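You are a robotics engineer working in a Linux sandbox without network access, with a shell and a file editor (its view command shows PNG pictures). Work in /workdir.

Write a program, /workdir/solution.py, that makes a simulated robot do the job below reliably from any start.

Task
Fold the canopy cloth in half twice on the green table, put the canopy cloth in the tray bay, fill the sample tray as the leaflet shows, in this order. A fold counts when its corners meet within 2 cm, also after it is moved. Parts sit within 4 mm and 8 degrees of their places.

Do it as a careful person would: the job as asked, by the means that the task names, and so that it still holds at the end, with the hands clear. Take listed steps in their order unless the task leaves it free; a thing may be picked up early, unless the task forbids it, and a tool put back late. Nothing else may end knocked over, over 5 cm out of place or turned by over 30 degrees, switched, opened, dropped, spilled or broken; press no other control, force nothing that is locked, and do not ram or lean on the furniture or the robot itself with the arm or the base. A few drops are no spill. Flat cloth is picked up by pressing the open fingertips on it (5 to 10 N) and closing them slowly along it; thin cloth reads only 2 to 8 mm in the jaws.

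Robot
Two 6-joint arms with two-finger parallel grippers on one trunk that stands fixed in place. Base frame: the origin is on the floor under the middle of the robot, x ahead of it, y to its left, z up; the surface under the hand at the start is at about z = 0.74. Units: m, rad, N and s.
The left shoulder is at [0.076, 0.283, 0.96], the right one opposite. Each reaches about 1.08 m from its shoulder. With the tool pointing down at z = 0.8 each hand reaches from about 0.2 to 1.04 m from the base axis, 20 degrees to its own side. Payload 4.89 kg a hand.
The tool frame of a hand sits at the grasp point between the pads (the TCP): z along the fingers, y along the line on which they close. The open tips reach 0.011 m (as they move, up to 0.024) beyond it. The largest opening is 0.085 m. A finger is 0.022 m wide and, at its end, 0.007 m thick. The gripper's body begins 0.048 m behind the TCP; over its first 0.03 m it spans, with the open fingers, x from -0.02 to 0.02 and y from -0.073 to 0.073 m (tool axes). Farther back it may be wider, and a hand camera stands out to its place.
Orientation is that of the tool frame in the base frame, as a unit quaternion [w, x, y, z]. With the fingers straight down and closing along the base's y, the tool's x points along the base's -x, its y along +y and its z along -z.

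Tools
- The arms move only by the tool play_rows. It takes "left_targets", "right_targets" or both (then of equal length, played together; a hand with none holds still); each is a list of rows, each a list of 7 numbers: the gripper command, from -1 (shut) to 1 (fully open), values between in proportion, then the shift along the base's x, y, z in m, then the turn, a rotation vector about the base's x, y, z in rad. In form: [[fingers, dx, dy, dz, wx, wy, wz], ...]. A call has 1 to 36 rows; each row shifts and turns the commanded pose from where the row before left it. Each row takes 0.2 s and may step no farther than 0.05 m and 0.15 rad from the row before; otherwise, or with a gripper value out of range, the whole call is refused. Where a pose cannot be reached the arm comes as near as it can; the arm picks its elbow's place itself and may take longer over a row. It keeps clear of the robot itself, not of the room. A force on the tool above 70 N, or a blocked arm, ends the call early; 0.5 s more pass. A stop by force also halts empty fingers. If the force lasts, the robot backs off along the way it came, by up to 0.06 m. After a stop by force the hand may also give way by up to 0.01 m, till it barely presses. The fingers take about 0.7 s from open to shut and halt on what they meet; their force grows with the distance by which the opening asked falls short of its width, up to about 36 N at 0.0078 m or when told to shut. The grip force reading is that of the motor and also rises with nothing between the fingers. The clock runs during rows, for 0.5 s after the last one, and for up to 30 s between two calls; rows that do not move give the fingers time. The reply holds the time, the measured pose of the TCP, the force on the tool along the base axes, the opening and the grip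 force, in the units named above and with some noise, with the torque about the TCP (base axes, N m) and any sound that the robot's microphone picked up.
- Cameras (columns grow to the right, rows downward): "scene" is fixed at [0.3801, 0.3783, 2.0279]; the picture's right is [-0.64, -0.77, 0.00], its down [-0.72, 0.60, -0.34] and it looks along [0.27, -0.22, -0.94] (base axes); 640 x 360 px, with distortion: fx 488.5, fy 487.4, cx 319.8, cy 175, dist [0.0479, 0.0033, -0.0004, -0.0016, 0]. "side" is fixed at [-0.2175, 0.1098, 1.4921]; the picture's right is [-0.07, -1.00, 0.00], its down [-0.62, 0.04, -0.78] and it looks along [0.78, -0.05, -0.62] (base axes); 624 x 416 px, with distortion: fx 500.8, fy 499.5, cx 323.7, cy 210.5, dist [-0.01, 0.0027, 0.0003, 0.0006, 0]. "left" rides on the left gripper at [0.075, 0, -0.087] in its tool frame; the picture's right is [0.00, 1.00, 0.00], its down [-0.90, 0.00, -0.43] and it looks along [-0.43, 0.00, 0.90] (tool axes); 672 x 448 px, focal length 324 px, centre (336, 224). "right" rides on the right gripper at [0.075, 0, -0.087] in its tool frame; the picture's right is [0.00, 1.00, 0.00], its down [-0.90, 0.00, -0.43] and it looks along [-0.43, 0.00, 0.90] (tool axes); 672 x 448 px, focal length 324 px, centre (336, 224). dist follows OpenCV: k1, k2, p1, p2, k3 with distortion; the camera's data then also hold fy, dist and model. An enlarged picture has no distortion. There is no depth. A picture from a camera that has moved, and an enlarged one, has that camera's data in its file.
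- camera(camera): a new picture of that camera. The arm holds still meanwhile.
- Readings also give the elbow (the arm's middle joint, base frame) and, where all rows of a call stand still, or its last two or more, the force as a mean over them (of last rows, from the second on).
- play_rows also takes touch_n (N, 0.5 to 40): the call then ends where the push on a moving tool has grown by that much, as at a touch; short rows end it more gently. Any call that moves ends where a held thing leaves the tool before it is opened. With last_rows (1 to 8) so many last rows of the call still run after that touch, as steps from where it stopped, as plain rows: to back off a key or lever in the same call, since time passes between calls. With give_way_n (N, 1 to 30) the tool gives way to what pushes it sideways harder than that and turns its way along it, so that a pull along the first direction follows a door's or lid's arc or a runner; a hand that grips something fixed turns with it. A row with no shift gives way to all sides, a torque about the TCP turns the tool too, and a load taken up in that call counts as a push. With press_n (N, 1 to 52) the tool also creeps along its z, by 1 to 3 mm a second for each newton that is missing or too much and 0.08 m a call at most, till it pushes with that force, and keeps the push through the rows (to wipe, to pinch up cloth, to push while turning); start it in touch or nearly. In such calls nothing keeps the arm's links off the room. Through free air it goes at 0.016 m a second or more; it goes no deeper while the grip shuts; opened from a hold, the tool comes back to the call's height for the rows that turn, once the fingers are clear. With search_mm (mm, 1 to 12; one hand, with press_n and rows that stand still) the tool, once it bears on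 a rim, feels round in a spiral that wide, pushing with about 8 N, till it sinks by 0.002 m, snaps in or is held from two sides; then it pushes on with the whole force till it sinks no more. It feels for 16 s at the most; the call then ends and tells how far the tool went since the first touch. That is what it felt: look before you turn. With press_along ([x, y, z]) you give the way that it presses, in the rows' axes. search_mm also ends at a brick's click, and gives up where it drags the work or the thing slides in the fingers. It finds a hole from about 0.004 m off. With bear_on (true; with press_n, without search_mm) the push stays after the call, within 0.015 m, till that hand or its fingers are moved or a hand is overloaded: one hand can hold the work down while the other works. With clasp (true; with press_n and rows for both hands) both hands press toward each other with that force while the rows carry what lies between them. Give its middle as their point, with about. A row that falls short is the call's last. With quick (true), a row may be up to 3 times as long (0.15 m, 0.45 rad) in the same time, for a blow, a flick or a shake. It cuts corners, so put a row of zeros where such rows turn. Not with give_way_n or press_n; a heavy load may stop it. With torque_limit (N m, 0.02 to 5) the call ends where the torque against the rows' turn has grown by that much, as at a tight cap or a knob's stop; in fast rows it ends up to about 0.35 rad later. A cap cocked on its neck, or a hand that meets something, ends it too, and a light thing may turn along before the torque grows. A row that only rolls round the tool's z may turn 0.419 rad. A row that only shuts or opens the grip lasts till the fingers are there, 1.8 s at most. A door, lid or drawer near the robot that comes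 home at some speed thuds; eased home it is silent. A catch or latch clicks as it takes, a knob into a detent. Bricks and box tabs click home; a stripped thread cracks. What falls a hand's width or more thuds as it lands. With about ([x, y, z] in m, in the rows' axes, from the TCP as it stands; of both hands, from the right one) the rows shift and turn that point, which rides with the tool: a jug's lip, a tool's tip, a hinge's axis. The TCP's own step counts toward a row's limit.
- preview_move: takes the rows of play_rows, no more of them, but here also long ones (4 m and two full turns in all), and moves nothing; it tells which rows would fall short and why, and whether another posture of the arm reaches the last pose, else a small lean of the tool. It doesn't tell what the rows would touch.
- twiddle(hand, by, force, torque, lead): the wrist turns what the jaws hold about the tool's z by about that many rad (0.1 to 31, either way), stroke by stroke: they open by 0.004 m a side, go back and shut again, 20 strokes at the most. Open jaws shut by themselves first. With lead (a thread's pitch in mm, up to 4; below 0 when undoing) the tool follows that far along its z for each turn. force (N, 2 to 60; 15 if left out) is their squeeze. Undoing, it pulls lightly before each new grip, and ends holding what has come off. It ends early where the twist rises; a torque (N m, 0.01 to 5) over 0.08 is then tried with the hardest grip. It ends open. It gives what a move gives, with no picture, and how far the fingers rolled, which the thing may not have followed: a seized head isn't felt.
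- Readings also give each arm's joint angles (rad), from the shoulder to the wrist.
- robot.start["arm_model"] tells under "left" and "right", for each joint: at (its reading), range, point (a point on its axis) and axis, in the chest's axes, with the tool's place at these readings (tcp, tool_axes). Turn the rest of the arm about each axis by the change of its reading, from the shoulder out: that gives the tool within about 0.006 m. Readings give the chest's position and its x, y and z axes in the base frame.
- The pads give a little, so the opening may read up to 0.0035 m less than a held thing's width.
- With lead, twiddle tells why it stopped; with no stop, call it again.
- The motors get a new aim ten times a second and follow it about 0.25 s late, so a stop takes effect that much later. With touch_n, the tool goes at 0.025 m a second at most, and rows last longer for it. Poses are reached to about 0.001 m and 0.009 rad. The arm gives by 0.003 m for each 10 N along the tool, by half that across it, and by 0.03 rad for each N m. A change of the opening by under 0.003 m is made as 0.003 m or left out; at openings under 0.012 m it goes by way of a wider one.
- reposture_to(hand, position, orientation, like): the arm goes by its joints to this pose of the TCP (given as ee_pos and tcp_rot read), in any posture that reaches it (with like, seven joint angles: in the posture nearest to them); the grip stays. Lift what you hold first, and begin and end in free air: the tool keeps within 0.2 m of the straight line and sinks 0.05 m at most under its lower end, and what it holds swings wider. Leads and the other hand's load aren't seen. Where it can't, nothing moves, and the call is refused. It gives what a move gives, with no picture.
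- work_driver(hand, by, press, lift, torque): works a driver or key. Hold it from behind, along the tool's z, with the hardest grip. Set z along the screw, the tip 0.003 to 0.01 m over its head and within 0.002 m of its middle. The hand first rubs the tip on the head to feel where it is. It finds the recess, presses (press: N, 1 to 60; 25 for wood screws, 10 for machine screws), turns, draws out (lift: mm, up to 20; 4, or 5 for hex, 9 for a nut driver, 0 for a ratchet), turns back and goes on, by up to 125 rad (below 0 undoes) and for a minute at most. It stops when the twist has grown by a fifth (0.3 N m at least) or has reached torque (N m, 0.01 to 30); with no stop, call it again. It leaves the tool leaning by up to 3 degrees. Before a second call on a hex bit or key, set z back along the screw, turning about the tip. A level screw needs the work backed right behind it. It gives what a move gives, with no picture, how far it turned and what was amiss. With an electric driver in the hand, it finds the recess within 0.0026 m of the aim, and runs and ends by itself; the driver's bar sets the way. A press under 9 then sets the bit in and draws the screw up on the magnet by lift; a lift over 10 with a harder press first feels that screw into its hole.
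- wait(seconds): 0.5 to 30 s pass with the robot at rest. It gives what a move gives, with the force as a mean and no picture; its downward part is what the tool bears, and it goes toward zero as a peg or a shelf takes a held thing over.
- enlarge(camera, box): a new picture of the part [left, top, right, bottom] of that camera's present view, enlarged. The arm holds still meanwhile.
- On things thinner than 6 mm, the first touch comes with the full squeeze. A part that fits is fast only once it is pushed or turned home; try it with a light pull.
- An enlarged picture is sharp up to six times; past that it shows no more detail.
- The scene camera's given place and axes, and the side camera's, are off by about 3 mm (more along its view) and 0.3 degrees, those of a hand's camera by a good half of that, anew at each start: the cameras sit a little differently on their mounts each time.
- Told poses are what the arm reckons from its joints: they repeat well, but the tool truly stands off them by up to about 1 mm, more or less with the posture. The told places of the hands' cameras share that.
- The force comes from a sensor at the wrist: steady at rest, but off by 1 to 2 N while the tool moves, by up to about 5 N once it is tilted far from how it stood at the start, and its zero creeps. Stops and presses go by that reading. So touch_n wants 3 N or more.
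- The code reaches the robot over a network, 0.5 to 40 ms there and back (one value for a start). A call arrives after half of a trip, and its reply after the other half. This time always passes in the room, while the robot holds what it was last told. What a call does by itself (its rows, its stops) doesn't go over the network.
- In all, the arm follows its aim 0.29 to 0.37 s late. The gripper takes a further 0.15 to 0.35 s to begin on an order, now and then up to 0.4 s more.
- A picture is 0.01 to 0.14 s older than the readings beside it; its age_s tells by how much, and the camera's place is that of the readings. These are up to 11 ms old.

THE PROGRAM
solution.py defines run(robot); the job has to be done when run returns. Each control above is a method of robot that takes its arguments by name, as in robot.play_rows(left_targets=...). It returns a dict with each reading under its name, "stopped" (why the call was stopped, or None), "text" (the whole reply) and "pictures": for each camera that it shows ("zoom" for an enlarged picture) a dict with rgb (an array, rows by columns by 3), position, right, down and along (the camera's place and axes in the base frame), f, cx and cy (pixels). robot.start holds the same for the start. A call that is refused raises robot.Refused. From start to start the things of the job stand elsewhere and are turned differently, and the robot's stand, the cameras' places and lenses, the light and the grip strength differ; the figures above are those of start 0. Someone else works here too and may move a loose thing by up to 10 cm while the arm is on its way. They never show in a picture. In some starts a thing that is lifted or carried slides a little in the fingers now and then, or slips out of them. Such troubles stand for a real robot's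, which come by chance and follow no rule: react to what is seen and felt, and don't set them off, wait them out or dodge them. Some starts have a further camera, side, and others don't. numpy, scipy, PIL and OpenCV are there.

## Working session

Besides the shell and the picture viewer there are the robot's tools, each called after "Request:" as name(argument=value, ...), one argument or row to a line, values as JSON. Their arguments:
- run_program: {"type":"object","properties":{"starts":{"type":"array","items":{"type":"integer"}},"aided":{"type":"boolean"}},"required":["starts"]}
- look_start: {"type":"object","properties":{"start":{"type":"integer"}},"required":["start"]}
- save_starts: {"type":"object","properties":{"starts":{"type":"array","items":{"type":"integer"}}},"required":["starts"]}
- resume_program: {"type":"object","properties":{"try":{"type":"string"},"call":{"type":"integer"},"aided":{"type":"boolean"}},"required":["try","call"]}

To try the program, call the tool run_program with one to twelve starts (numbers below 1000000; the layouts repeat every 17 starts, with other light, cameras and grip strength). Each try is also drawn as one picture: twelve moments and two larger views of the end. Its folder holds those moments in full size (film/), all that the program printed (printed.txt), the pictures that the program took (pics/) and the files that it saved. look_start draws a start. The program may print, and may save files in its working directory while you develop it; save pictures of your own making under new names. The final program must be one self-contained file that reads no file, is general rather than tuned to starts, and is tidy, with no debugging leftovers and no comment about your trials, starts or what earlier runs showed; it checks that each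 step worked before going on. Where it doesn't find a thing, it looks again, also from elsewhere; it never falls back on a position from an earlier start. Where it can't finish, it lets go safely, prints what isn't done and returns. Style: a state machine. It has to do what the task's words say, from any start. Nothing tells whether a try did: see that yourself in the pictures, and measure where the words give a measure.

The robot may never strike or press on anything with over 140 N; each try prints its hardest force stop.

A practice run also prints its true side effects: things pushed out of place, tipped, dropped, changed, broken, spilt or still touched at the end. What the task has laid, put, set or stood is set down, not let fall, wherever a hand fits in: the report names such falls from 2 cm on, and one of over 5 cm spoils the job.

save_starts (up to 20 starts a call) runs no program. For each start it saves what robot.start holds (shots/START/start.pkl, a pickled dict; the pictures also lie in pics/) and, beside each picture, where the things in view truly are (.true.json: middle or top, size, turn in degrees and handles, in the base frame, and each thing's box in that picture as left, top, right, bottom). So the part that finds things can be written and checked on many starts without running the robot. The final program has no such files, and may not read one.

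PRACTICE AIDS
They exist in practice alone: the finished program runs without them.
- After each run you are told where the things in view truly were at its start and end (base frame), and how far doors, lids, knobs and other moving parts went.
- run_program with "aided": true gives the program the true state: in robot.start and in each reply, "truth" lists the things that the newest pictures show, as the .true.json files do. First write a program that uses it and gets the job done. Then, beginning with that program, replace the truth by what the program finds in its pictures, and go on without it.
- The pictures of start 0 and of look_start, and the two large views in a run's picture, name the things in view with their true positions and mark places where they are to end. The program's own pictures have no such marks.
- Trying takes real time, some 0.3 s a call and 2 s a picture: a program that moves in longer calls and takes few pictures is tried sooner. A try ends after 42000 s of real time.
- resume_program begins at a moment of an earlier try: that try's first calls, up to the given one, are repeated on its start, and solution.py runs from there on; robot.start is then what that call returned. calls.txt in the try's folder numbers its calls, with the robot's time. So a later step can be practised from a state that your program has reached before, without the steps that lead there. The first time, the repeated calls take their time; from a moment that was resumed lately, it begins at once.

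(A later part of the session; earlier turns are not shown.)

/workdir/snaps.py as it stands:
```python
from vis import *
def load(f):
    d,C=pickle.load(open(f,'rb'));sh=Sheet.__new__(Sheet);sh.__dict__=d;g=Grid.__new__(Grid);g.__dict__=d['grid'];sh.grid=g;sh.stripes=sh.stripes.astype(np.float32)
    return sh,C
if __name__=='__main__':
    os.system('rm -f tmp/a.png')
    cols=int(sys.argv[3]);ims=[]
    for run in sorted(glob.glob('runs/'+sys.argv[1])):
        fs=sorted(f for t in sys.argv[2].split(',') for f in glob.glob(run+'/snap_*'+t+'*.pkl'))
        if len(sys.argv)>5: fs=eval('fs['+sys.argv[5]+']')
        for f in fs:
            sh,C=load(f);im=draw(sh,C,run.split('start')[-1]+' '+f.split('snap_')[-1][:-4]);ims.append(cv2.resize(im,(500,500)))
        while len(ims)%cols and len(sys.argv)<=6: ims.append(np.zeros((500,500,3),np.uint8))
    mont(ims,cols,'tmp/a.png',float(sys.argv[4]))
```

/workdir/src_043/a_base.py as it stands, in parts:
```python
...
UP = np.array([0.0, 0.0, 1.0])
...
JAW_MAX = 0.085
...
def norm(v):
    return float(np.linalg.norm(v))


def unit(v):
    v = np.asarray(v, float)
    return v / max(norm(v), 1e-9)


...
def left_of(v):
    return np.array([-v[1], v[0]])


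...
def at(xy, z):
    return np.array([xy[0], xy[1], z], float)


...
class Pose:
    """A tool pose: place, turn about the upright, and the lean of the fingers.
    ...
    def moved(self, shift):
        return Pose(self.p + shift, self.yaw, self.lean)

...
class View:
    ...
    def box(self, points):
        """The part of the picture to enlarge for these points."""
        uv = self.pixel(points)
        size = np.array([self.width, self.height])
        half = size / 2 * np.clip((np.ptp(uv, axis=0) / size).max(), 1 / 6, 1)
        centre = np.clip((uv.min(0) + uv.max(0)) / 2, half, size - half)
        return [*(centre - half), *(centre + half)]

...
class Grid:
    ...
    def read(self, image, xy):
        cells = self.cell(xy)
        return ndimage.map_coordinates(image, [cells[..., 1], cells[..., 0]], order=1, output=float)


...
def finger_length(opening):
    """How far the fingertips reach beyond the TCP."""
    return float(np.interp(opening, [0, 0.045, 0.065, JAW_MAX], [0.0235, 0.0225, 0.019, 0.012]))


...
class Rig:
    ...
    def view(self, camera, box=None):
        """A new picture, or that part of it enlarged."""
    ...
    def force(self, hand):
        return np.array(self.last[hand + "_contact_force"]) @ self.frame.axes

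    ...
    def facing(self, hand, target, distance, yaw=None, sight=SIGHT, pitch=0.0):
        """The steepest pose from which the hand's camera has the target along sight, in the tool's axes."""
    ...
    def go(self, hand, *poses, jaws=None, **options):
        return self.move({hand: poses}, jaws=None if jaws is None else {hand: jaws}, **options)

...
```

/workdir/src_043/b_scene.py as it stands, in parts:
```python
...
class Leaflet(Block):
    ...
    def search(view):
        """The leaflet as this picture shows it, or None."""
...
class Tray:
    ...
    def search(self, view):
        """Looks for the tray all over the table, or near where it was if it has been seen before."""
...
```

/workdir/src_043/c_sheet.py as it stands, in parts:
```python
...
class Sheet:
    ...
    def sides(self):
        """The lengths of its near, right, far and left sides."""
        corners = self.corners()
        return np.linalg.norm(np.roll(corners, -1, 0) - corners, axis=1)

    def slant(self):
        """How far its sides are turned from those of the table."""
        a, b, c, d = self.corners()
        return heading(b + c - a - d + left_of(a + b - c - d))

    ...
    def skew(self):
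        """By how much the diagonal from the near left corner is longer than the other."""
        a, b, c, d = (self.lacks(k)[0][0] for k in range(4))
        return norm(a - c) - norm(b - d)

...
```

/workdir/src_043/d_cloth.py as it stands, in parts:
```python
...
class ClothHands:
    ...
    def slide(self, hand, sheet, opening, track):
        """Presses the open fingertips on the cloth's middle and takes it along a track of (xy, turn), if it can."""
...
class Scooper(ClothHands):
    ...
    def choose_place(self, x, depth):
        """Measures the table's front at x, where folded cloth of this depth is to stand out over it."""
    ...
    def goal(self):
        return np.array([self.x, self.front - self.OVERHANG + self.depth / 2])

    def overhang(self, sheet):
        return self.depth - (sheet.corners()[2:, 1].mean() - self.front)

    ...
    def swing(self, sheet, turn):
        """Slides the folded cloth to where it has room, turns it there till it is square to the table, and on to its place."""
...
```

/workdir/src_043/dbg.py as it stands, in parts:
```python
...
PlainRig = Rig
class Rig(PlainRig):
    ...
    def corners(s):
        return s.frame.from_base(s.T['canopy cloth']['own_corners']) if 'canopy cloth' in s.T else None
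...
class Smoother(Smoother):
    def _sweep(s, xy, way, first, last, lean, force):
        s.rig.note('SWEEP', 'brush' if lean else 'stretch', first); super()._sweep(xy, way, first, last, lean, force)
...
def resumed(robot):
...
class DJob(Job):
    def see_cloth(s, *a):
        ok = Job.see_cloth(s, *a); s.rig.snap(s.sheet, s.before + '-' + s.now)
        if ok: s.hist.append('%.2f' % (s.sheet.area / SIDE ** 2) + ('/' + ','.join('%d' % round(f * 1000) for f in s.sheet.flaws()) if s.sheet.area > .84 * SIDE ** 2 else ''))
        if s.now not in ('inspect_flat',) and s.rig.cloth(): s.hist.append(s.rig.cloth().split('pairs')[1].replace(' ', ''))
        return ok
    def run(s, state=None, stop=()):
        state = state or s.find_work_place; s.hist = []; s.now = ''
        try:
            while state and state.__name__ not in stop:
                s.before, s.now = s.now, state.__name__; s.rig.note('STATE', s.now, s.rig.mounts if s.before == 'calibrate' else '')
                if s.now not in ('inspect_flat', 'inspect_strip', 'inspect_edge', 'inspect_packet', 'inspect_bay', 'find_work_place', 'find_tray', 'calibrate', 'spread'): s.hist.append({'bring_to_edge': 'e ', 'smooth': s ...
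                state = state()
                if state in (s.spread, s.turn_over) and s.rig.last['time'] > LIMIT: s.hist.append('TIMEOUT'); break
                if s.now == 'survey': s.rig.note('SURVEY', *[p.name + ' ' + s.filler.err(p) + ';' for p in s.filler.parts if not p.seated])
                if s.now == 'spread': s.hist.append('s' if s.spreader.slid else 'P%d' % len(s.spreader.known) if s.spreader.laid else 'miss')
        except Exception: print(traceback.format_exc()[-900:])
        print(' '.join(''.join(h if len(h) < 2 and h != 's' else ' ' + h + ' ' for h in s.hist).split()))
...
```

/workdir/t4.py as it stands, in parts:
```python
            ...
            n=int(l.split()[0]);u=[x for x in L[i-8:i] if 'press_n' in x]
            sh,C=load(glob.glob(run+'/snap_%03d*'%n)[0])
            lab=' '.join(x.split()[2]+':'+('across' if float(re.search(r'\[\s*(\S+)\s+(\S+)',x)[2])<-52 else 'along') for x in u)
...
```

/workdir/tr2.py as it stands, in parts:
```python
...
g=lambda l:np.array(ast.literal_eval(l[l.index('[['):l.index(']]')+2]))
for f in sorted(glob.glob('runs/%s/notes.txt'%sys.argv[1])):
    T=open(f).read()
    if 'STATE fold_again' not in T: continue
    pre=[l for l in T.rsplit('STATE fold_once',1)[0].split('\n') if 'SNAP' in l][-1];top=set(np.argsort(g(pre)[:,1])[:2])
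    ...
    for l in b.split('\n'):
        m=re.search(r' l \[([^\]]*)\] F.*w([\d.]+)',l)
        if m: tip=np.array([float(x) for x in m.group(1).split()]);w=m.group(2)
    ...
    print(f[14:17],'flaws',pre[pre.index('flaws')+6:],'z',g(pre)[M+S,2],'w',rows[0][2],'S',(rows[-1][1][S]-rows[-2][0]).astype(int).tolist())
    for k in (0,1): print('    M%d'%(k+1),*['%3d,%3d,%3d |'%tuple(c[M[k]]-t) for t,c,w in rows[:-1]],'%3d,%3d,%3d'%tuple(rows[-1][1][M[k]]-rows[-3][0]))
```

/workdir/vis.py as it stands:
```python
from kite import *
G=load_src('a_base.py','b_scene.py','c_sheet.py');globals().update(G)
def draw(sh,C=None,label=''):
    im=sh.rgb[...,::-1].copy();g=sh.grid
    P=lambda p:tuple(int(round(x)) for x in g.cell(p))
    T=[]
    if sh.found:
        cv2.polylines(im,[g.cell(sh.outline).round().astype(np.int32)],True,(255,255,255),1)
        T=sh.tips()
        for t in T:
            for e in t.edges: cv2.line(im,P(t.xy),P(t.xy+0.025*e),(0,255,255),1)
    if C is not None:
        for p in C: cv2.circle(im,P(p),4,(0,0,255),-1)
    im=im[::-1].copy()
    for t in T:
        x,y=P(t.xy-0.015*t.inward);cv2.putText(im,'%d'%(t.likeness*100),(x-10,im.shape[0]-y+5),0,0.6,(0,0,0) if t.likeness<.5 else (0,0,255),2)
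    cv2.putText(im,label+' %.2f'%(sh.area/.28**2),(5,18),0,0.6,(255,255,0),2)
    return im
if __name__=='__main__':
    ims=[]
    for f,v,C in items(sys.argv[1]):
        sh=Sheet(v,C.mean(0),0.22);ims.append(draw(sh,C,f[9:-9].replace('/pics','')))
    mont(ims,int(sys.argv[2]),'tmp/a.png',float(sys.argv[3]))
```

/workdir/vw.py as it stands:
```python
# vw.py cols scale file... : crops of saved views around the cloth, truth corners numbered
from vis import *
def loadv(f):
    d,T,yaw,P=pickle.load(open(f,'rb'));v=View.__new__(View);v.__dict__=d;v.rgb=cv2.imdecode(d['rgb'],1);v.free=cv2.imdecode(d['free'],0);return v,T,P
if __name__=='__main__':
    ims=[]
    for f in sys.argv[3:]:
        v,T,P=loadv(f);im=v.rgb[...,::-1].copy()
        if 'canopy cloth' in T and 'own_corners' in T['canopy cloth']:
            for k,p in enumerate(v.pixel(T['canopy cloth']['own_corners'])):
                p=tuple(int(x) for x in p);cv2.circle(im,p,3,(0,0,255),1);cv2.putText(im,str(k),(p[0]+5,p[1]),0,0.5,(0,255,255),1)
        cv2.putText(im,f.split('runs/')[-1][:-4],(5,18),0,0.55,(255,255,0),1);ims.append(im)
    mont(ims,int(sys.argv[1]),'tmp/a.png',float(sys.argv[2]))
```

View /workdir/tmp/a.png

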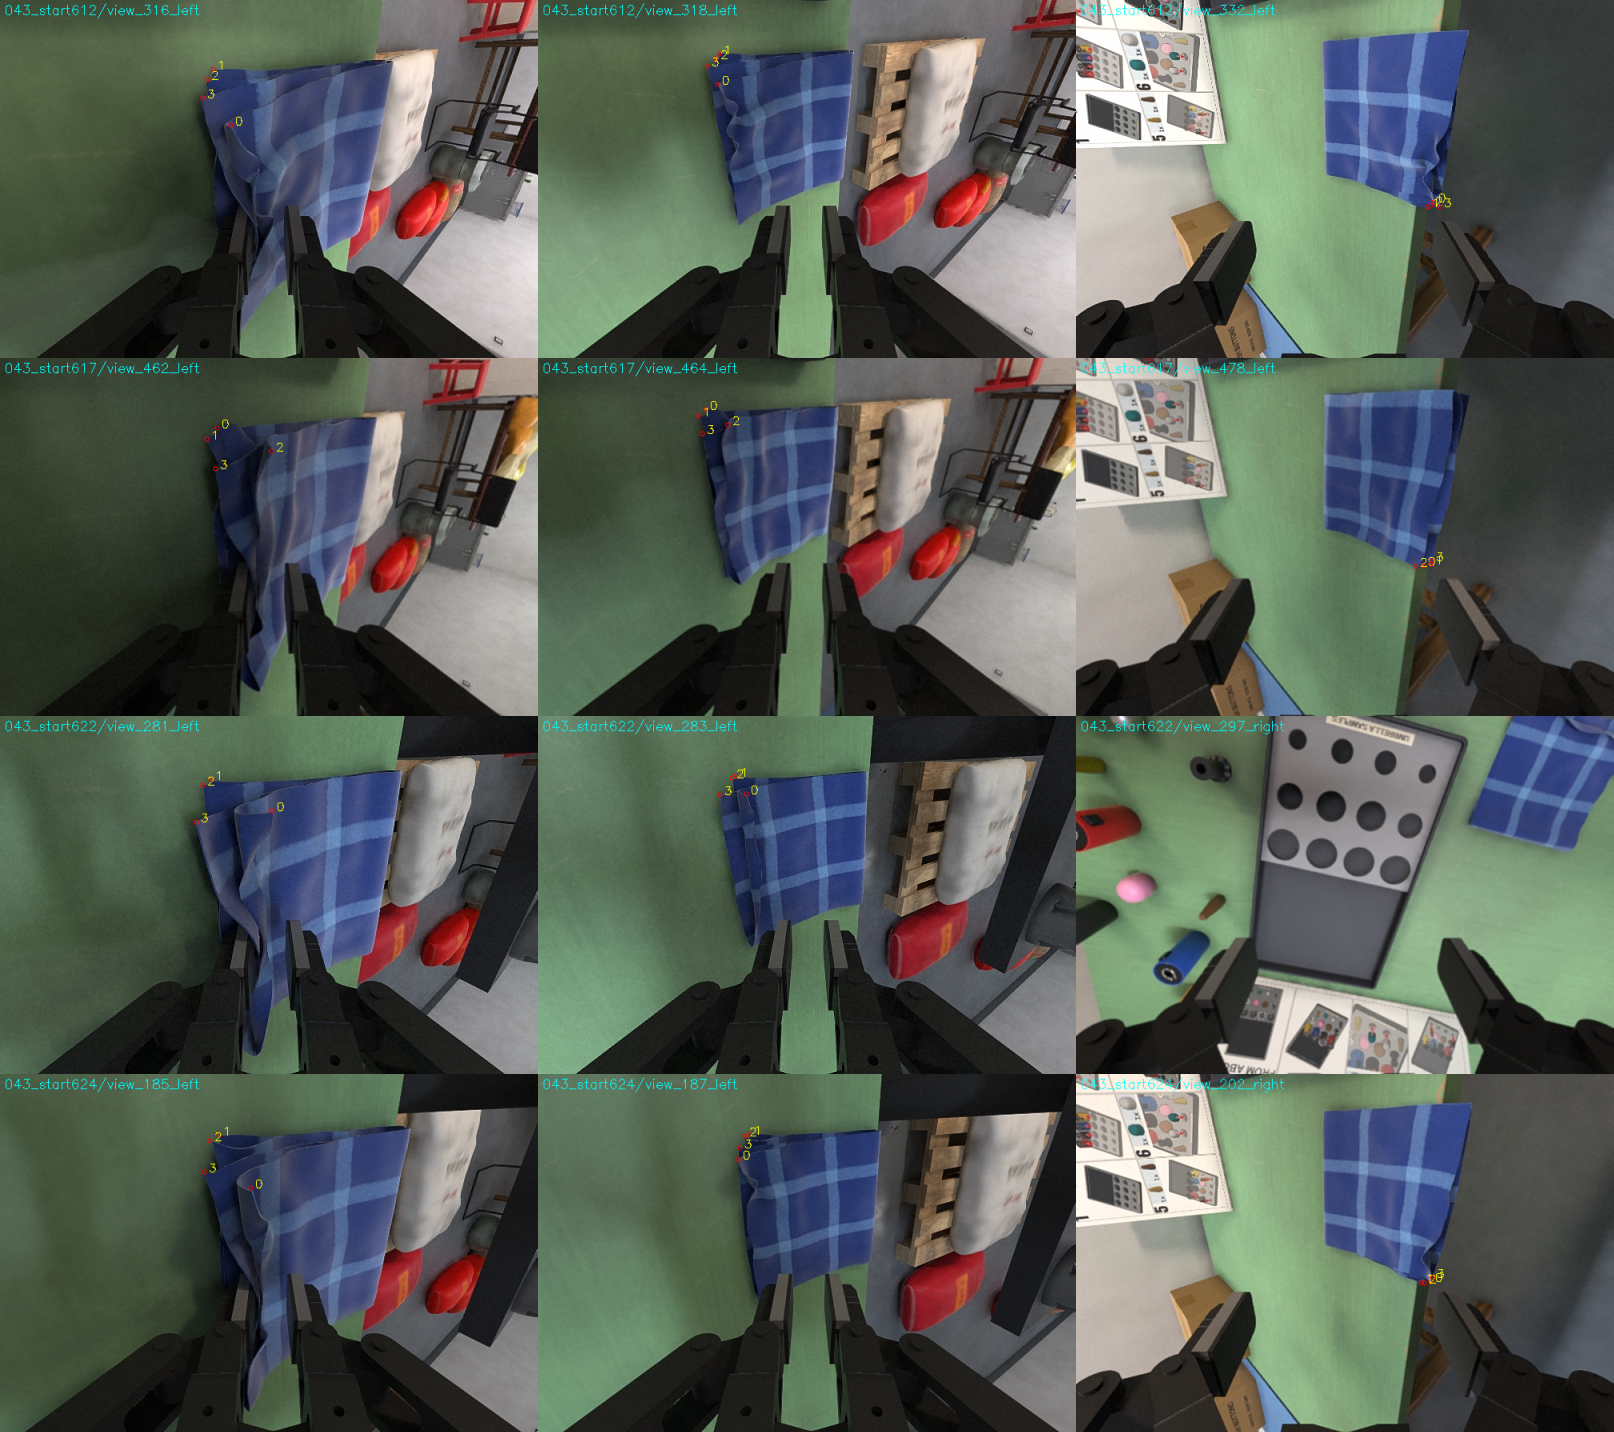

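```bash
cd /workdir
cat > src/x_exp44.py <<'E'
def report(J, tag, d=0.35):
    J.before, J.now = 'x', tag; J.see_cloth(d); C = J.rig.corners() * 1000
    if not hasattr(J, 'order'): J.order = np.argsort(C[:, 2])
    D = (C - C[J.order[0]])[J.order] * [J.sg, J.sg, 1]
    print(J.rig.n, tag, *['%3d,%3d,%3d |' % tuple(d) for d in D[1:].round()], 'z0 %d max %.0f' % (C[J.order[0], 2], np.linalg.norm(C[:, None] - C, axis=-1).max()), (J.sheet.middle * 1000).round(), (J.sheet.sides() * 1000).round())
def closeup(J, k, yaw):
    rig = J.rig; p = at(J.sheet.corners()[k], 0.005)
    rig.go('left', rig.facing('left', p, 0.2, yaw, pitch=0.7), jaws=JAW_MAX)
    v = PlainRig.view(rig, 'left'); rig.view('left', v.box(p + 0.05 * np.array([[1, 1, 0], [-1, -1, 0], [1, -1, 0], [-1, 1, 0]])))
def tamp(J, lean, w, a, xs=(0.012, 0.045)):
    rig, s = J.rig, J.scooper
    for dx in xs:
        pose = Pose([J.sheet.corners()[0, 0] + dx, s.front + a, 0.003], np.pi, (0.0, lean)); upper = pose.axes[:, 1] * np.sign(pose.axes[2, 1])
        pose = pose.moved(-finger_length(w) * pose.axes[:, 2] - w / 2 * upper)
        rig.go('left', pose.moved(0.045 * UP), jaws=w); rig.go('left', pose.moved(0.02 * UP)); rig.go('left', pose.moved(-0.006 * UP), touch_n=5)
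        rig.view('left'); print('  tamp', ((rig.pose('left').p - pose.p) * 1000).round(1), rig.force('left').round(), (rig.corners()[:, 2] * 1000).round())
        rig.go('left', pose.moved(0.045 * UP))
def to_edge(J, turn):
    J.scooper.choose_place(0.0, J.sheet.sides()[[1, 3]].mean()); J.scooper.swing(J.sheet, turn); J.cloth_place = J.scooper.goal()
def back(J):
    J.scooper.slide('left', J.sheet, 0.075, [(J.sheet.middle + [0, 0.04], 0.0)]); J.cloth_place = J.sheet.middle + [0, 0.04]
def run(robot):
    J = resumed(robot); J.hist = []; rig = J.rig; J.sg = 1; sm = J.smoother
    report(J, 'start'); closeup(J, 2, np.pi)
    c = J.sheet.corners(); u = unit(c[2] - c[3]); v = left_of(u)
    sm._sweep(c[2] - 0.055 * u - 0.014 * v, u, 0.036, 0.06, 0.0, 8); report(J, 'stretchx'); closeup(J, 2, np.pi)
    c = J.sheet.corners()
    sm._sweep(c[2] - 0.018 * u - 0.058 * v, v, 0.036, 0.06, 0.0, 8); report(J, 'stretchy'); closeup(J, 2, np.pi)
    to_edge(J, np.pi); J.sg = -1; report(J, 'edge'); print(J.scooper.overhang(J.sheet))
    tamp(J, 0.5, 0.022, 0.010); report(J, 'tamped'); closeup(J, 0, np.pi / 2)
    back(J); report(J, 'back'); closeup(J, 0, 0.3)
E
./build.sh a_base.py b_scene.py c_sheet.py d_cloth.py e_parts.py f_fill.py g_job.py dbg.py x_exp44.py
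```

```text
(no output)
```

Request:
resume_program(
  try="043_start624",
  call=187,
  aided=true,
)

```text
start 624: the program ran to its end; ended at 490 s after 59 calls; force stops 0; side effects: none; picture: runs/044_start624/film.png
truly, at the start (base frame, m): canopy cloth middle [0.837, 0.172, 0.753], its own corners [[0.78, 0.297, 0.753], [0.806, 0.197, 0.741], [0.887, 0.073, 0.741], [0.869, 0.187, 0.765]], 31% lying open; green table top [0.94, 0.06, 0.74], turned -90.0 degrees; tray bay top [0.914, -0.165, 0.745], turned -90.0 degrees; red sample handle middle [0.79, -0.483, 0.779], turned -53.0 degrees; black sample handle middle [0.905, -0.315, 0.779], turned -157.0 degrees; blue sample handle middle [1.102, -0.349, 0.779], turned -49.0 degrees; yellow sample handle middle [0.97, -0.39, 0.779], turned 118.0 degrees; black sample runner middle [0.792, -0.375, 0.762], turned -39.0 degrees; white sample runner middle [0.615, -0.352, 0.762], turned 117.0 degrees; brown sample knob middle [0.929, -0.466, 0.759], turned -140.0 degrees; pink sample knob middle [0.881, -0.391, 0.759], turned 56.0 degrees; brown sample ferrule middle [0.694, -0.347, 0.767], turned 80.0 degrees; gold sample ferrule middle [0.675, -0.397, 0.767], turned -44.0 degrees; silver sample finial middle [0.851, -0.504, 0.755], turned 174.0 degrees; teal sample finial middle [0.695, -0.439, 0.755], turned 96.0 degrees; sample tray middle [0.822, -0.165, 0.752], turned -90.0 degrees
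truly, at the end (base frame, m): canopy cloth middle [0.684, 0.062, 0.744], its own corners [[0.609, 0.12, 0.746], [0.627, 0.136, 0.741], [0.624, 0.134, 0.741], [0.615, 0.128, 0.741]], 27% lying open; green table top [0.94, 0.06, 0.74], turned -90.0 degrees; tray bay top [0.914, -0.165, 0.745], turned -90.0 degrees; red sample handle middle [0.79, -0.483, 0.779], turned -53.0 degrees; black sample handle middle [0.905, -0.315, 0.779], turned -157.0 degrees; blue sample handle middle [1.102, -0.349, 0.779], turned -49.0 degrees; yellow sample handle middle [0.97, -0.39, 0.779], turned 118.0 degrees; black sample runner middle [0.792, -0.375, 0.762], turned -39.0 degrees; white sample runner middle [0.615, -0.352, 0.762], turned 117.0 degrees; brown sample knob middle [0.929, -0.466, 0.759], turned -140.0 degrees; pink sample knob middle [0.881, -0.391, 0.759], turned 56.0 degrees; brown sample ferrule middle [0.694, -0.347, 0.767], turned 80.0 degrees; gold sample ferrule middle [0.675, -0.397, 0.767], turned -44.0 degrees; silver sample finial middle [0.851, -0.504, 0.755], turned 174.0 degrees; teal sample finial middle [0.695, -0.439, 0.755], turned 96.0 degrees; sample tray middle [0.822, -0.165, 0.752], turned -90.0 degrees
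5 start  -1,  4,  0 |  -9,  9,  0 | -15, 17, 19 | z0 1 max 30 [-108. -262.] [141. 139. 146. 144.]
14 stretchx  -2,  5,  0 |  -9, 12,  0 | -18, 17, 15 | z0 1 max 29 [-107. -262.] [141. 138. 148. 145.]
23 stretchy  -2,  4,  0 |  -8, 12,  0 | -16, 19, 11 | z0 1 max 27 [-107. -260.] [141. 140. 148. 144.]
35 edge  -2,  4, -1 |  -8, 10, -4 | -15, 20,  9 | z0 -3 max 27 [   1. -294.] [146. 143. 142. 142.]
0.022728637
  tamp [0.2 0.5 1. ] [-2.  1.  0.] [-17.  -5.  -6. -12.]
  tamp [-0.3  0.4 -0.4] [-2.  1.  1.] [-20.  -7.  -8. -15.]
47 tamped  -2,  2, -2 |  -7,  7, -8 | -16, 17, -5 | z0 -6 max 24 [   0. -293.] [146. 140. 143. 133.]
56 back  -2,  3,  0 |  -8, 12,  0 | -16, 18,  5 | z0 1 max 25 [   1. -258.] [147. 147. 142. 142.]
```

```bash
cd /workdir; ls runs/044_start624/view_* | tr '\n' ' '; python vw.py 3 0.8 runs/044_start624/view_{008,017,026,050,059,056}_left.pkl; cat runs/044_start624/notes.txt | sed -n 1,40p | cut -c1-170
```

```text
runs/044_start624/view_003_left.pkl runs/044_start624/view_005_left.pkl runs/044_start624/view_008_left.pkl runs/044_start624/view_014_left.pkl runs/044_start624/view_017_left.pkl runs/044_start624/view_023_left.pkl runs/044_start624/view_026_left.pkl runs/044_start624/view_028_left.pkl runs/044_start624/view_035_left.pkl runs/044_start624/view_039_left.pkl runs/044_start624/view_044_left.pkl runs/044_start624/view_047_left.pkl runs/044_start624/view_050_left.pkl runs/044_start624/view_056_left.pkl runs/044_start624/view_059_left.pkl 2 392 l [ -38. -187.  247.] F[-1.  0. -0.] w85.2 []
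4 394 l [-108. -285.  491.] F[-1.  1. -1.] w85.2 []
5 394 SNAP x-start [[-48, -188, 20], [-33, -205, 1], [-34, -201, 1], [-42, -196, 1]] top20 pairs[4, 9, 30] area0.26 sides [141. 139. 146. 144.] flaws 
6 399 l [  -1. -192.  106.] F[-2.  0. -0.] w85.2 []
8 399 SWEEP stretch 0.036
9 403 l [ -72. -204.   18.] F[-1.  1. -0.] w36.0 []
10 404 l [ -72. -205.    4.] F[-1.  1.  2.] w36.4 ['touch_n']
11 406 l [ -60. -205.    2.] F[-3.  0.  8.] w60.4 ['press_n', 'press_along']
12 408 l [ -59. -205.   48.] F[-1.  1. -1.] w59.6 []
13 410 l [-108. -250.  245.] F[-1.  1. -1.] w85.2 []
14 410 SNAP x-stretchx [[-48, -188, 16], [-30, -205, 1], [-32, -200, 1], [-39, -193, 1]] top17 pairs[5, 10, 29] area0.26 sides [141. 138. 148. 145.] flaws 
15 414 l [   2. -193.  104.] F[-2.  1. -1.] w85.2 []
17 414 SWEEP stretch 0.036
18 421 l [ -49. -233.   19.] F[-1.  1. -0.] w36.0 []
19 422 l [ -50. -232.    4.] F[-2. -0.  2.] w36.0 ['touch_n']
20 424 l [ -50. -221.    2.] F[-1. -1.  6.] w60.8 ['press_n', 'press_along']
21 426 l [ -50. -221.   48.] F[-1.  0. -0.] w60.4 []
22 429 l [-107. -249.  245.] F[-1.  0. -0.] w85.2 []
23 429 SNAP x-stretchy [[-47, -183, 12], [-31, -202, 1], [-33, -198, 1], [-39, -190, 1]] top17 pairs[4, 10, 27] area0.27 sides [141. 140. 148. 144.] flaws 
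24 433 l [   1. -188.  105.] F[-2.  1. -1.] w85.2 []
27 438 l [   1. -243.  245.] F[-1.  1. -0.] w85.2 []
29 442 l [-106. -260.   31.] F[-2.  1.  0.] w75.2 []
30 444 l [-107. -260.    2.] F[-1.  0.  1.] w75.6 ['touch_n']
31 452 l [   0. -251.    2.] F[-0.  2.  3.] w75.6 ['press_n', 'press_along']
32 453 l [   1. -293.    2.] F[-1.  2.  3.] w75.6 ['press_n', 'press_along']
33 455 l [   0. -294.  101.] F[-1.  1. -0.] w75.2 []
34 458 l [   0. -281.  245.] F[-2.  0. -0.] w85.2 []
35 458 SNAP x-edge [[-61, -369, 6], [-76, -349, -3], [-74, -353, -4], [-68, -359, -7]] top17 pairs[5, 9, 27] area0.26 sides [146. 143. 142. 142.] flaws 
36 462 l [ -63. -343.   43.] F[-2.  1. -0.] w22.0 []
37 463 l [ -62. -342.   17.] F[-2.  1. -1.] w22.0 []
38 464 l [ -62. -342.   -1.] F[-2.  1.  0.] w22.0 ['touch_n']
40 466 l [ -63. -343.   42.] F[-2.  1. -1.] w22.0 []
41 466 l [ -29. -342.   43.] F[-2.  1. -1.] w22.0 []
42 467 l [ -29. -342.   18.] F[-2.  1. -0.] w22.0 []
43 469 l [ -30. -342.   -3.] F[-2.  1.  1.] w22.0 ['touch_n']
45 470 l [ -30. -342.   42.] F[-2.  1. -1.] w22.0 []
46 474 l [   1. -282.  246.] F[-2.  1. -0.] w84.8 []
47 474 SNAP x-tamped [[-60, -366, -11], [-76, -349, -6], [-74, -351, -8], [-69, -356, -14]] top17 pairs[3, 9, 24] area0.26 sides [146. 140. 143. 133.] flaws 
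48 476 l [ -75. -392.  105.] F[-1.  2. -1.] w84.8 []
51 479 l [   1. -293.   30.] F[-1.  1. -0.] w74.8 []
```

View /workdir/tmp/a.png

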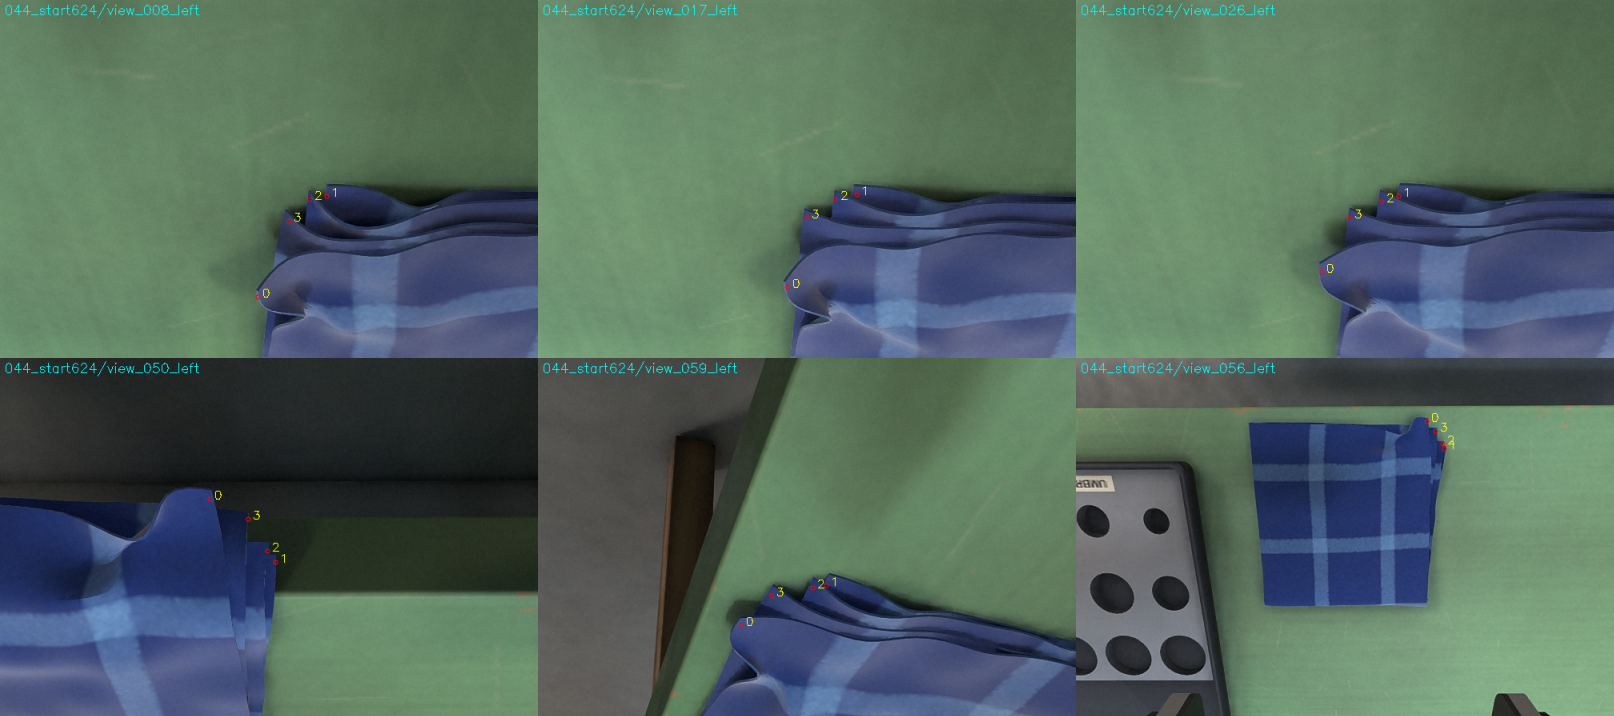

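```bash
cd /workdir && cat > tr3.py <<'E'
import sys,re,ast,glob,numpy as np
from snaps import *
g=lambda l:np.array(ast.literal_eval(l[l.index('[['):l.index(']]')+2]))
R=[]
for f in sorted(f for a in sys.argv[1:] for f in glob.glob('runs/%s/notes.txt'%a)):
    T=open(f).read()
    if 'STATE fold_again' not in T: continue
    a,b=T.rsplit('STATE fold_again',1);L=[l for l in a.split('\n') if 'SNAP' in l];C=g(L[-1]);o=np.argsort(C[:,1]);M,S=o[:2],o[2:]
    st=[l for l in L if 'inspect_strip' in l][-1];Cs=g(st)
    b=b.split('STATE')[0];rows=[]
    front,depth,over,sl=[float(x) for x in [l for l in b.split('\n') if 'FRONT' in l][0].split()[3:]]
    for l in b.split('\n'):
        m=re.search(r' l \[([^\]]*)\] F.*w([\d.]+)',l)
        if m: tip=np.array([float(x) for x in m.group(1).split()])
        if '[[' in l: rows.append((tip,g(l)))
    e=open(f.replace('notes','end')).read().split('\n')[-2];end=np.array([float(x) for x in re.findall(r'\[([^\]]*)\]',e)[1].split()])
    F=rows[-1][1];tip=rows[-3][0]
    sh,_=load(glob.glob(f[:-9]+'snap_%03d*'%int(L[-1].split()[0]))[0]);c=sh.corners()*1000
    r=[depth*1000,np.linalg.norm(Cs[M].mean(0)-Cs[S].mean(0)),over*1000-3,*(F[M].mean(0)-tip)[:2],*(F[S].mean(0)-end)[:2],*(F[S].mean(0)[:2]-c[2]),*(end-tip)[:2],*(F[M].mean(0)-F[S].mean(0))[:2],sl*70,float(e.split()[-1])*70,c[2,1]-c[3,1]]
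    R.append(r);print(f[14:17],'depth %.0f true %.0f held %4.1f | M-tip %4.1f %4.1f | S-end %5.1f %5.1f | S-c2 %5.1f %5.1f | end-tip %3.0f %3.0f | err %5.1f %5.1f | slant %4.1f endyaw %4.1f faredge %4.1f'%tuple(r))
R=np.array(R);print(R.mean(0).round(1));print(R.std(0).round(1));print(np.corrcoef(R.T)[[3,4,11,12]].round(2))
E
python tr3.py '042*' '043*'
```

```text
510 depth 284 true 281 held 20.9 | M-tip 62.5 11.0 | S-end   0.0  -6.5 | S-c2   3.0 -120.9 | end-tip  70  20 | err  -7.5  -2.5 | slant  0.9 endyaw  0.7 faredge  6.6
511 depth 287 true 284 held 17.7 | M-tip 64.0 17.0 | S-end  -1.5  -4.5 | S-c2  -0.5 -127.1 | end-tip  71  15 | err  -5.5   6.5 | slant  0.4 endyaw -1.4 faredge  2.3
512 depth 282 true 282 held 16.8 | M-tip 66.5 18.0 | S-end  -2.0   0.0 | S-c2   6.2 -124.7 | end-tip  72  11 | err  -3.5   7.0 | slant  1.1 endyaw -4.9 faredge  3.5
513 depth 284 true 284 held 19.6 | M-tip 62.5 20.5 | S-end   0.5  -4.5 | S-c2  -2.8 -122.6 | end-tip  73  18 | err -11.0   7.0 | slant  3.4 endyaw -0.7 faredge 12.2
514 depth 284 true 279 held 16.5 | M-tip 65.0 16.0 | S-end  -1.0  -3.5 | S-c2   2.1 -129.2 | end-tip  73  15 | err  -7.0   4.5 | slant  1.0 endyaw -2.1 faredge  5.1
515 depth 288 true 279 held 17.7 | M-tip 51.0  7.0 | S-end  -6.5  -7.0 | S-c2  -9.1 -122.4 | end-tip  72  14 | err -14.5   0.0 | slant  2.6 endyaw -2.1 faredge  3.6
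516 depth 281 true 277 held 17.3 | M-tip 68.0  6.0 | S-end  -1.5  -0.5 | S-c2  -3.4 -116.1 | end-tip  74  11 | err  -4.5  -4.5 | slant  3.0 endyaw -4.9 faredge  1.5
517 depth 285 true 271 held 19.6 | M-tip 54.0  2.5 | S-end  -7.0   2.5 | S-c2  -0.6 -110.4 | end-tip  66  15 | err  -5.0 -15.0 | slant  0.3 endyaw -4.2 faredge -3.1
518 depth 286 true 276 held 19.5 | M-tip 62.5 16.0 | S-end   0.5  -7.5 | S-c2  -1.8 -121.4 | end-tip  68  21 | err  -6.0   2.5 | slant  0.4 endyaw  2.1 faredge  4.3
521 depth 282 true 277 held 17.8 | M-tip 67.5 15.5 | S-end  -0.5  -3.5 | S-c2   4.6 -115.9 | end-tip  73  14 | err  -5.0   5.0 | slant -1.3 endyaw -3.5 faredge  0.2
523 depth 283 true 274 held 16.3 | M-tip 58.5  5.5 | S-end -11.0  -8.0 | S-c2 -10.0 -121.8 | end-tip  71  13 | err  -1.5   0.5 | slant  1.1 endyaw -2.1 faredge  0.1
526 depth 283 true 279 held 19.5 | M-tip 53.0  9.0 | S-end  -5.5   1.0 | S-c2  10.1 -108.1 | end-tip  73   9 | err -14.5  -1.0 | slant -2.9 endyaw -8.4 faredge  3.1
612 depth 287 true 283 held 19.0 | M-tip 59.5 19.0 | S-end  -1.5  -6.0 | S-c2   0.3 -126.1 | end-tip  72  15 | err -11.0  10.0 | slant -0.5 endyaw -2.8 faredge -2.1
613 depth 286 true 284 held 18.3 | M-tip 67.5 15.5 | S-end  -3.0  -1.5 | S-c2   2.0 -122.1 | end-tip  71  18 | err  -0.5  -1.0 | slant  0.6 endyaw -0.7 faredge  8.6
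614 depth 284 true 281 held 16.1 | M-tip 69.5 16.5 | S-end  -1.0  -4.5 | S-c2  -1.8 -126.0 | end-tip  72  15 | err  -1.5   6.0 | slant -0.6 endyaw -0.7 faredge  3.0
616 depth 282 true 283 held 17.6 | M-tip 68.5 18.5 | S-end  -2.5  -0.5 | S-c2   1.4 -115.2 | end-tip  73  14 | err  -2.0   5.0 | slant -1.0 endyaw -2.8 faredge -1.9
617 depth 283 true 279 held 16.9 | M-tip 61.5  9.5 | S-end  -2.0  -4.0 | S-c2   2.5 -115.4 | end-tip  72  13 | err  -8.5   0.5 | slant -2.3 endyaw -2.1 faredge -3.5
619 depth 284 true 283 held 18.8 | M-tip 69.0 18.0 | S-end  -1.5  -1.0 | S-c2  -2.2 -121.8 | end-tip  72  16 | err  -1.5   3.0 | slant -2.5 endyaw -1.4 faredge -0.0
621 depth 284 true 283 held 19.6 | M-tip 69.0 20.0 | S-end  -0.5  -4.0 | S-c2   1.1 -117.2 | end-tip  71  20 | err  -1.5   4.0 | slant -2.7 endyaw  1.4 faredge  4.6
622 depth 284 true 282 held 15.9 | M-tip 63.0 20.0 | S-end  -0.5  -1.5 | S-c2  -7.3 -123.6 | end-tip  74  13 | err -10.5   8.5 | slant  0.1 endyaw -2.1 faredge -3.1
624 depth 276 true 275 held 14.5 | M-tip 60.0 18.0 | S-end  -1.5  -4.0 | S-c2  -1.8 -119.0 | end-tip  73  11 | err -11.5  11.0 | slant -1.1 endyaw -2.8 faredge -6.7
626 depth 286 true 282 held 20.3 | M-tip 69.0 20.0 | S-end  -0.5  -5.5 | S-c2  -8.2 -119.6 | end-tip  70  23 | err  -0.5   2.5 | slant -0.4 endyaw  4.2 faredge  6.7
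627 depth 284 true 280 held 17.7 | M-tip 67.5 17.0 | S-end -10.0  -6.5 | S-c2 -10.6 -121.6 | end-tip  73  16 | err   4.5   7.5 | slant -1.9 endyaw -0.7 faredge -1.7
[ 283.8  279.6   18.    63.4   14.6   -2.6   -3.5   -1.2 -120.4   71.7   15.2   -5.7    2.9   -0.1   -1.8    1.9]
[2.3 3.5 1.6 5.3 5.3 3.1 2.8 5.1 5.1 1.8 3.4 4.8 5.5 1.7 2.5 4.3]
[[-0.14  0.48 -0.05  1.    0.6   0.45  0.03  0.   -0.28  0.24  0.35  0.72  0.35 -0.17  0.42  0.18]
 [ 0.02  0.71 -0.03  0.6   1.    0.57 -0.14  0.02 -0.47  0.31  0.36  0.18  0.81 -0.24  0.43  0.17]
 [ 0.03  0.09  0.04  0.72  0.18 -0.2  -0.03 -0.25 -0.1  -0.18  0.37  1.   -0.05 -0.21  0.4   0.05]
 [-0.15  0.53 -0.41  0.35  0.81  0.32 -0.36 -0.09 -0.57  0.6  -0.05 -0.05  1.   -0.17  0.17 -0.08]]
```

```bash
cd /workdir && cat > sk.py <<'E'
import sys,glob
from snaps import *
def full(f):
    sh,C=load(f);sh.depth=cv2.distanceTransform(sh.mask.astype(np.uint8),cv2.DIST_L2,5)*sh.grid.step;return sh,C
def sk(f):
    sh,C=full(f);c=sh.corners();T=np.array([C[np.linalg.norm(C[:,:2]-p,axis=1).argmin(),:2] for p in c])
    d=lambda q:(norm(q[0]-q[2])-norm(q[1]-q[3]))*1000
    return sh.skew()*1000,d(c),d(T),sh,C
for run in sorted(r for a in sys.argv[1:] for r in glob.glob('runs/'+a)):
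    fs=sorted(glob.glob(run+'/snap_*.pkl'))
    for i,f in enumerate(fs):
        if 'square_up-' in f: print(run[5:],'   SQ seen %.0f lines %.0f true %.0f'%sk(fs[i-1])[:3],'> %.0f %.0f %.0f'%sk(f)[:3])
        if 'fold_once-inspect_strip' in f:
            r=sk(fs[i-1]);sh,C=r[3:];c=sh.corners();o=[np.linalg.norm(C[:,:2]-p,axis=1).argmin() for p in c];s2,D=full(f);D=D[o]*1000
            print(run[5:],'fold seen %3.0f lines %3.0f true %3.0f'%r[:3],'slant %5.2f'%sh.slant(),'near-far x: L %3.0f R %3.0f mean %5.1f  y: %3.0f %3.0f'%((D[0]-D[3])[0],(D[1]-D[2])[0],(D[0]-D[3]+D[1]-D[2])[0]/2,(D[0]-D[3])[1],(D[1]-D[2])[1]),(s2.sides()*1000).round())
E
python sk.py '042*' '043*'
```

```text
042_start510    SQ seen -14 lines -22 true -17 > -0 -4 -4
042_start510 fold seen  -0 lines  -4 true  -4 slant  0.06 near-far x: L   4 R   4 mean   4.2  y:  -1 -10 [282. 136. 286. 144.]
042_start511 fold seen  -2 lines  -5 true  -1 slant  0.07 near-far x: L  -0 R   7 mean   3.5  y:  -1  -7 [286. 139. 288. 143.]
042_start512    SQ seen 18 lines 34 true 17 > 6 15 6
042_start512 fold seen   6 lines  15 true   6 slant  0.03 near-far x: L  -3 R  -2 mean  -2.5  y:   3   1 [279. 138. 285. 141.]
042_start513    SQ seen 15 lines 6 true 15 > 0 -13 1
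042_start513 fold seen   0 lines -13 true   1 slant -0.00 near-far x: L  -6 R  -4 mean  -4.9  y:  -1   1 [278. 141. 289. 140.]
042_start514    SQ seen -12 lines -8 true -13 > -5 2 -6
042_start514 fold seen  -5 lines   2 true  -6 slant  0.01 near-far x: L   5 R  13 mean   9.0  y:   1  -4 [284. 140. 283. 140.]
042_start515 fold seen   9 lines   2 true  10 slant  0.01 near-far x: L -11 R  -9 mean -10.3  y:  -9   9 [286. 139. 289. 142.]
042_start516 fold seen   8 lines   4 true   8 slant -0.04 near-far x: L  -3 R  -6 mean  -4.5  y:  -1   2 [282. 140. 280. 141.]
042_start517 fold seen   2 lines  -2 true   0 slant -0.00 near-far x: L  -0 R -14 mean  -7.1  y:  -3 -18 [291. 122. 278. 143.]
042_start518 fold seen  -7 lines  -8 true  -2 slant  0.03 near-far x: L   5 R  10 mean   7.4  y:   2 -14 [286. 133. 286. 143.]
042_start521 fold seen   2 lines  -2 true   1 slant -0.08 near-far x: L   1 R  -1 mean   0.0  y:   4   1 [284. 141. 279. 140.]
042_start523 fold seen  -9 lines   3 true  -7 slant -0.00 near-far x: L  12 R   9 mean  10.5  y:  -5  -2 [282. 136. 283. 142.]
042_start526    SQ seen -13 lines -5 true -10 > -3 6 0
042_start526    SQ seen 13 lines 4 true 11 > 5 -5 4
042_start526 fold seen   5 lines  -5 true   4 slant  0.03 near-far x: L  -6 R  -5 mean  -5.7  y:  -4   1 [284. 141. 281. 140.]
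043_start612    SQ seen -11 lines -14 true -10 > -3 -1 -2
043_start612 fold seen  -3 lines  -1 true  -2 slant  0.09 near-far x: L   4 R   3 mean   3.2  y:  -4   4 [287. 140. 286. 140.]
043_start613 fold seen -10 lines -11 true -10 slant  0.02 near-far x: L  13 R   8 mean  10.3  y:  -0  13 [292. 142. 279. 140.]
043_start614    SQ seen -20 lines -19 true -21 > -2 7 -4
043_start614 fold seen  -2 lines   7 true  -4 slant  0.04 near-far x: L   3 R   8 mean   5.5  y:   1   2 [286. 143. 282. 141.]
043_start616 fold seen   1 lines   2 true   1 slant  0.00 near-far x: L  -3 R   2 mean  -0.5  y:  -1   2 [283. 141. 282. 141.]
043_start617 fold seen   0 lines   4 true   3 slant  0.05 near-far x: L   4 R  -8 mean  -1.8  y:   1   2 [284. 136. 276. 142.]
043_start617 fold seen  -9 lines   7 true  -6 slant  0.07 near-far x: L   5 R  -8 mean  -1.8  y:   2  -3 [284. 142. 283. 138.]
043_start619    SQ seen 14 lines 3 true 12 > 1 -12 1
043_start619 fold seen   3 lines -10 true   3 slant -0.04 near-far x: L   0 R  -5 mean  -2.5  y:   1  -2 [282. 139. 285. 141.]
043_start621 fold seen   7 lines   1 true   4 slant  0.07 near-far x: L  -6 R -14 mean  -9.9  y:   6 -14 [288. 139. 280. 142.]
043_start622    SQ seen -15 lines -2 true -13 > -3 14 1
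043_start622 fold seen  -3 lines  14 true   1 slant -0.02 near-far x: L   5 R   4 mean   4.5  y:  -4   1 [283. 139. 285. 143.]
043_start624    SQ seen -24 lines -19 true -26 > -11 -1 -11
043_start624    SQ seen -11 lines -1 true -11 > -7 6 -6
043_start624 fold seen  -7 lines   6 true  -6 slant -0.04 near-far x: L  13 R   5 mean   9.0  y:  -5   0 [274. 140. 279. 140.]
043_start626    SQ seen 23 lines 18 true 22 > 11 0 9
043_start626 fold seen  11 lines   0 true   9 slant  0.03 near-far x: L  -4 R -12 mean  -8.1  y:   1  -1 [291. 141. 281. 139.]
043_start627    SQ seen -14 lines -2 true -24 > -2 14 -11
043_start627 fold seen  -2 lines  14 true -11 slant  0.11 near-far x: L   5 R   8 mean   6.7  y:   2  -1 [287. 141. 282. 141.]
```

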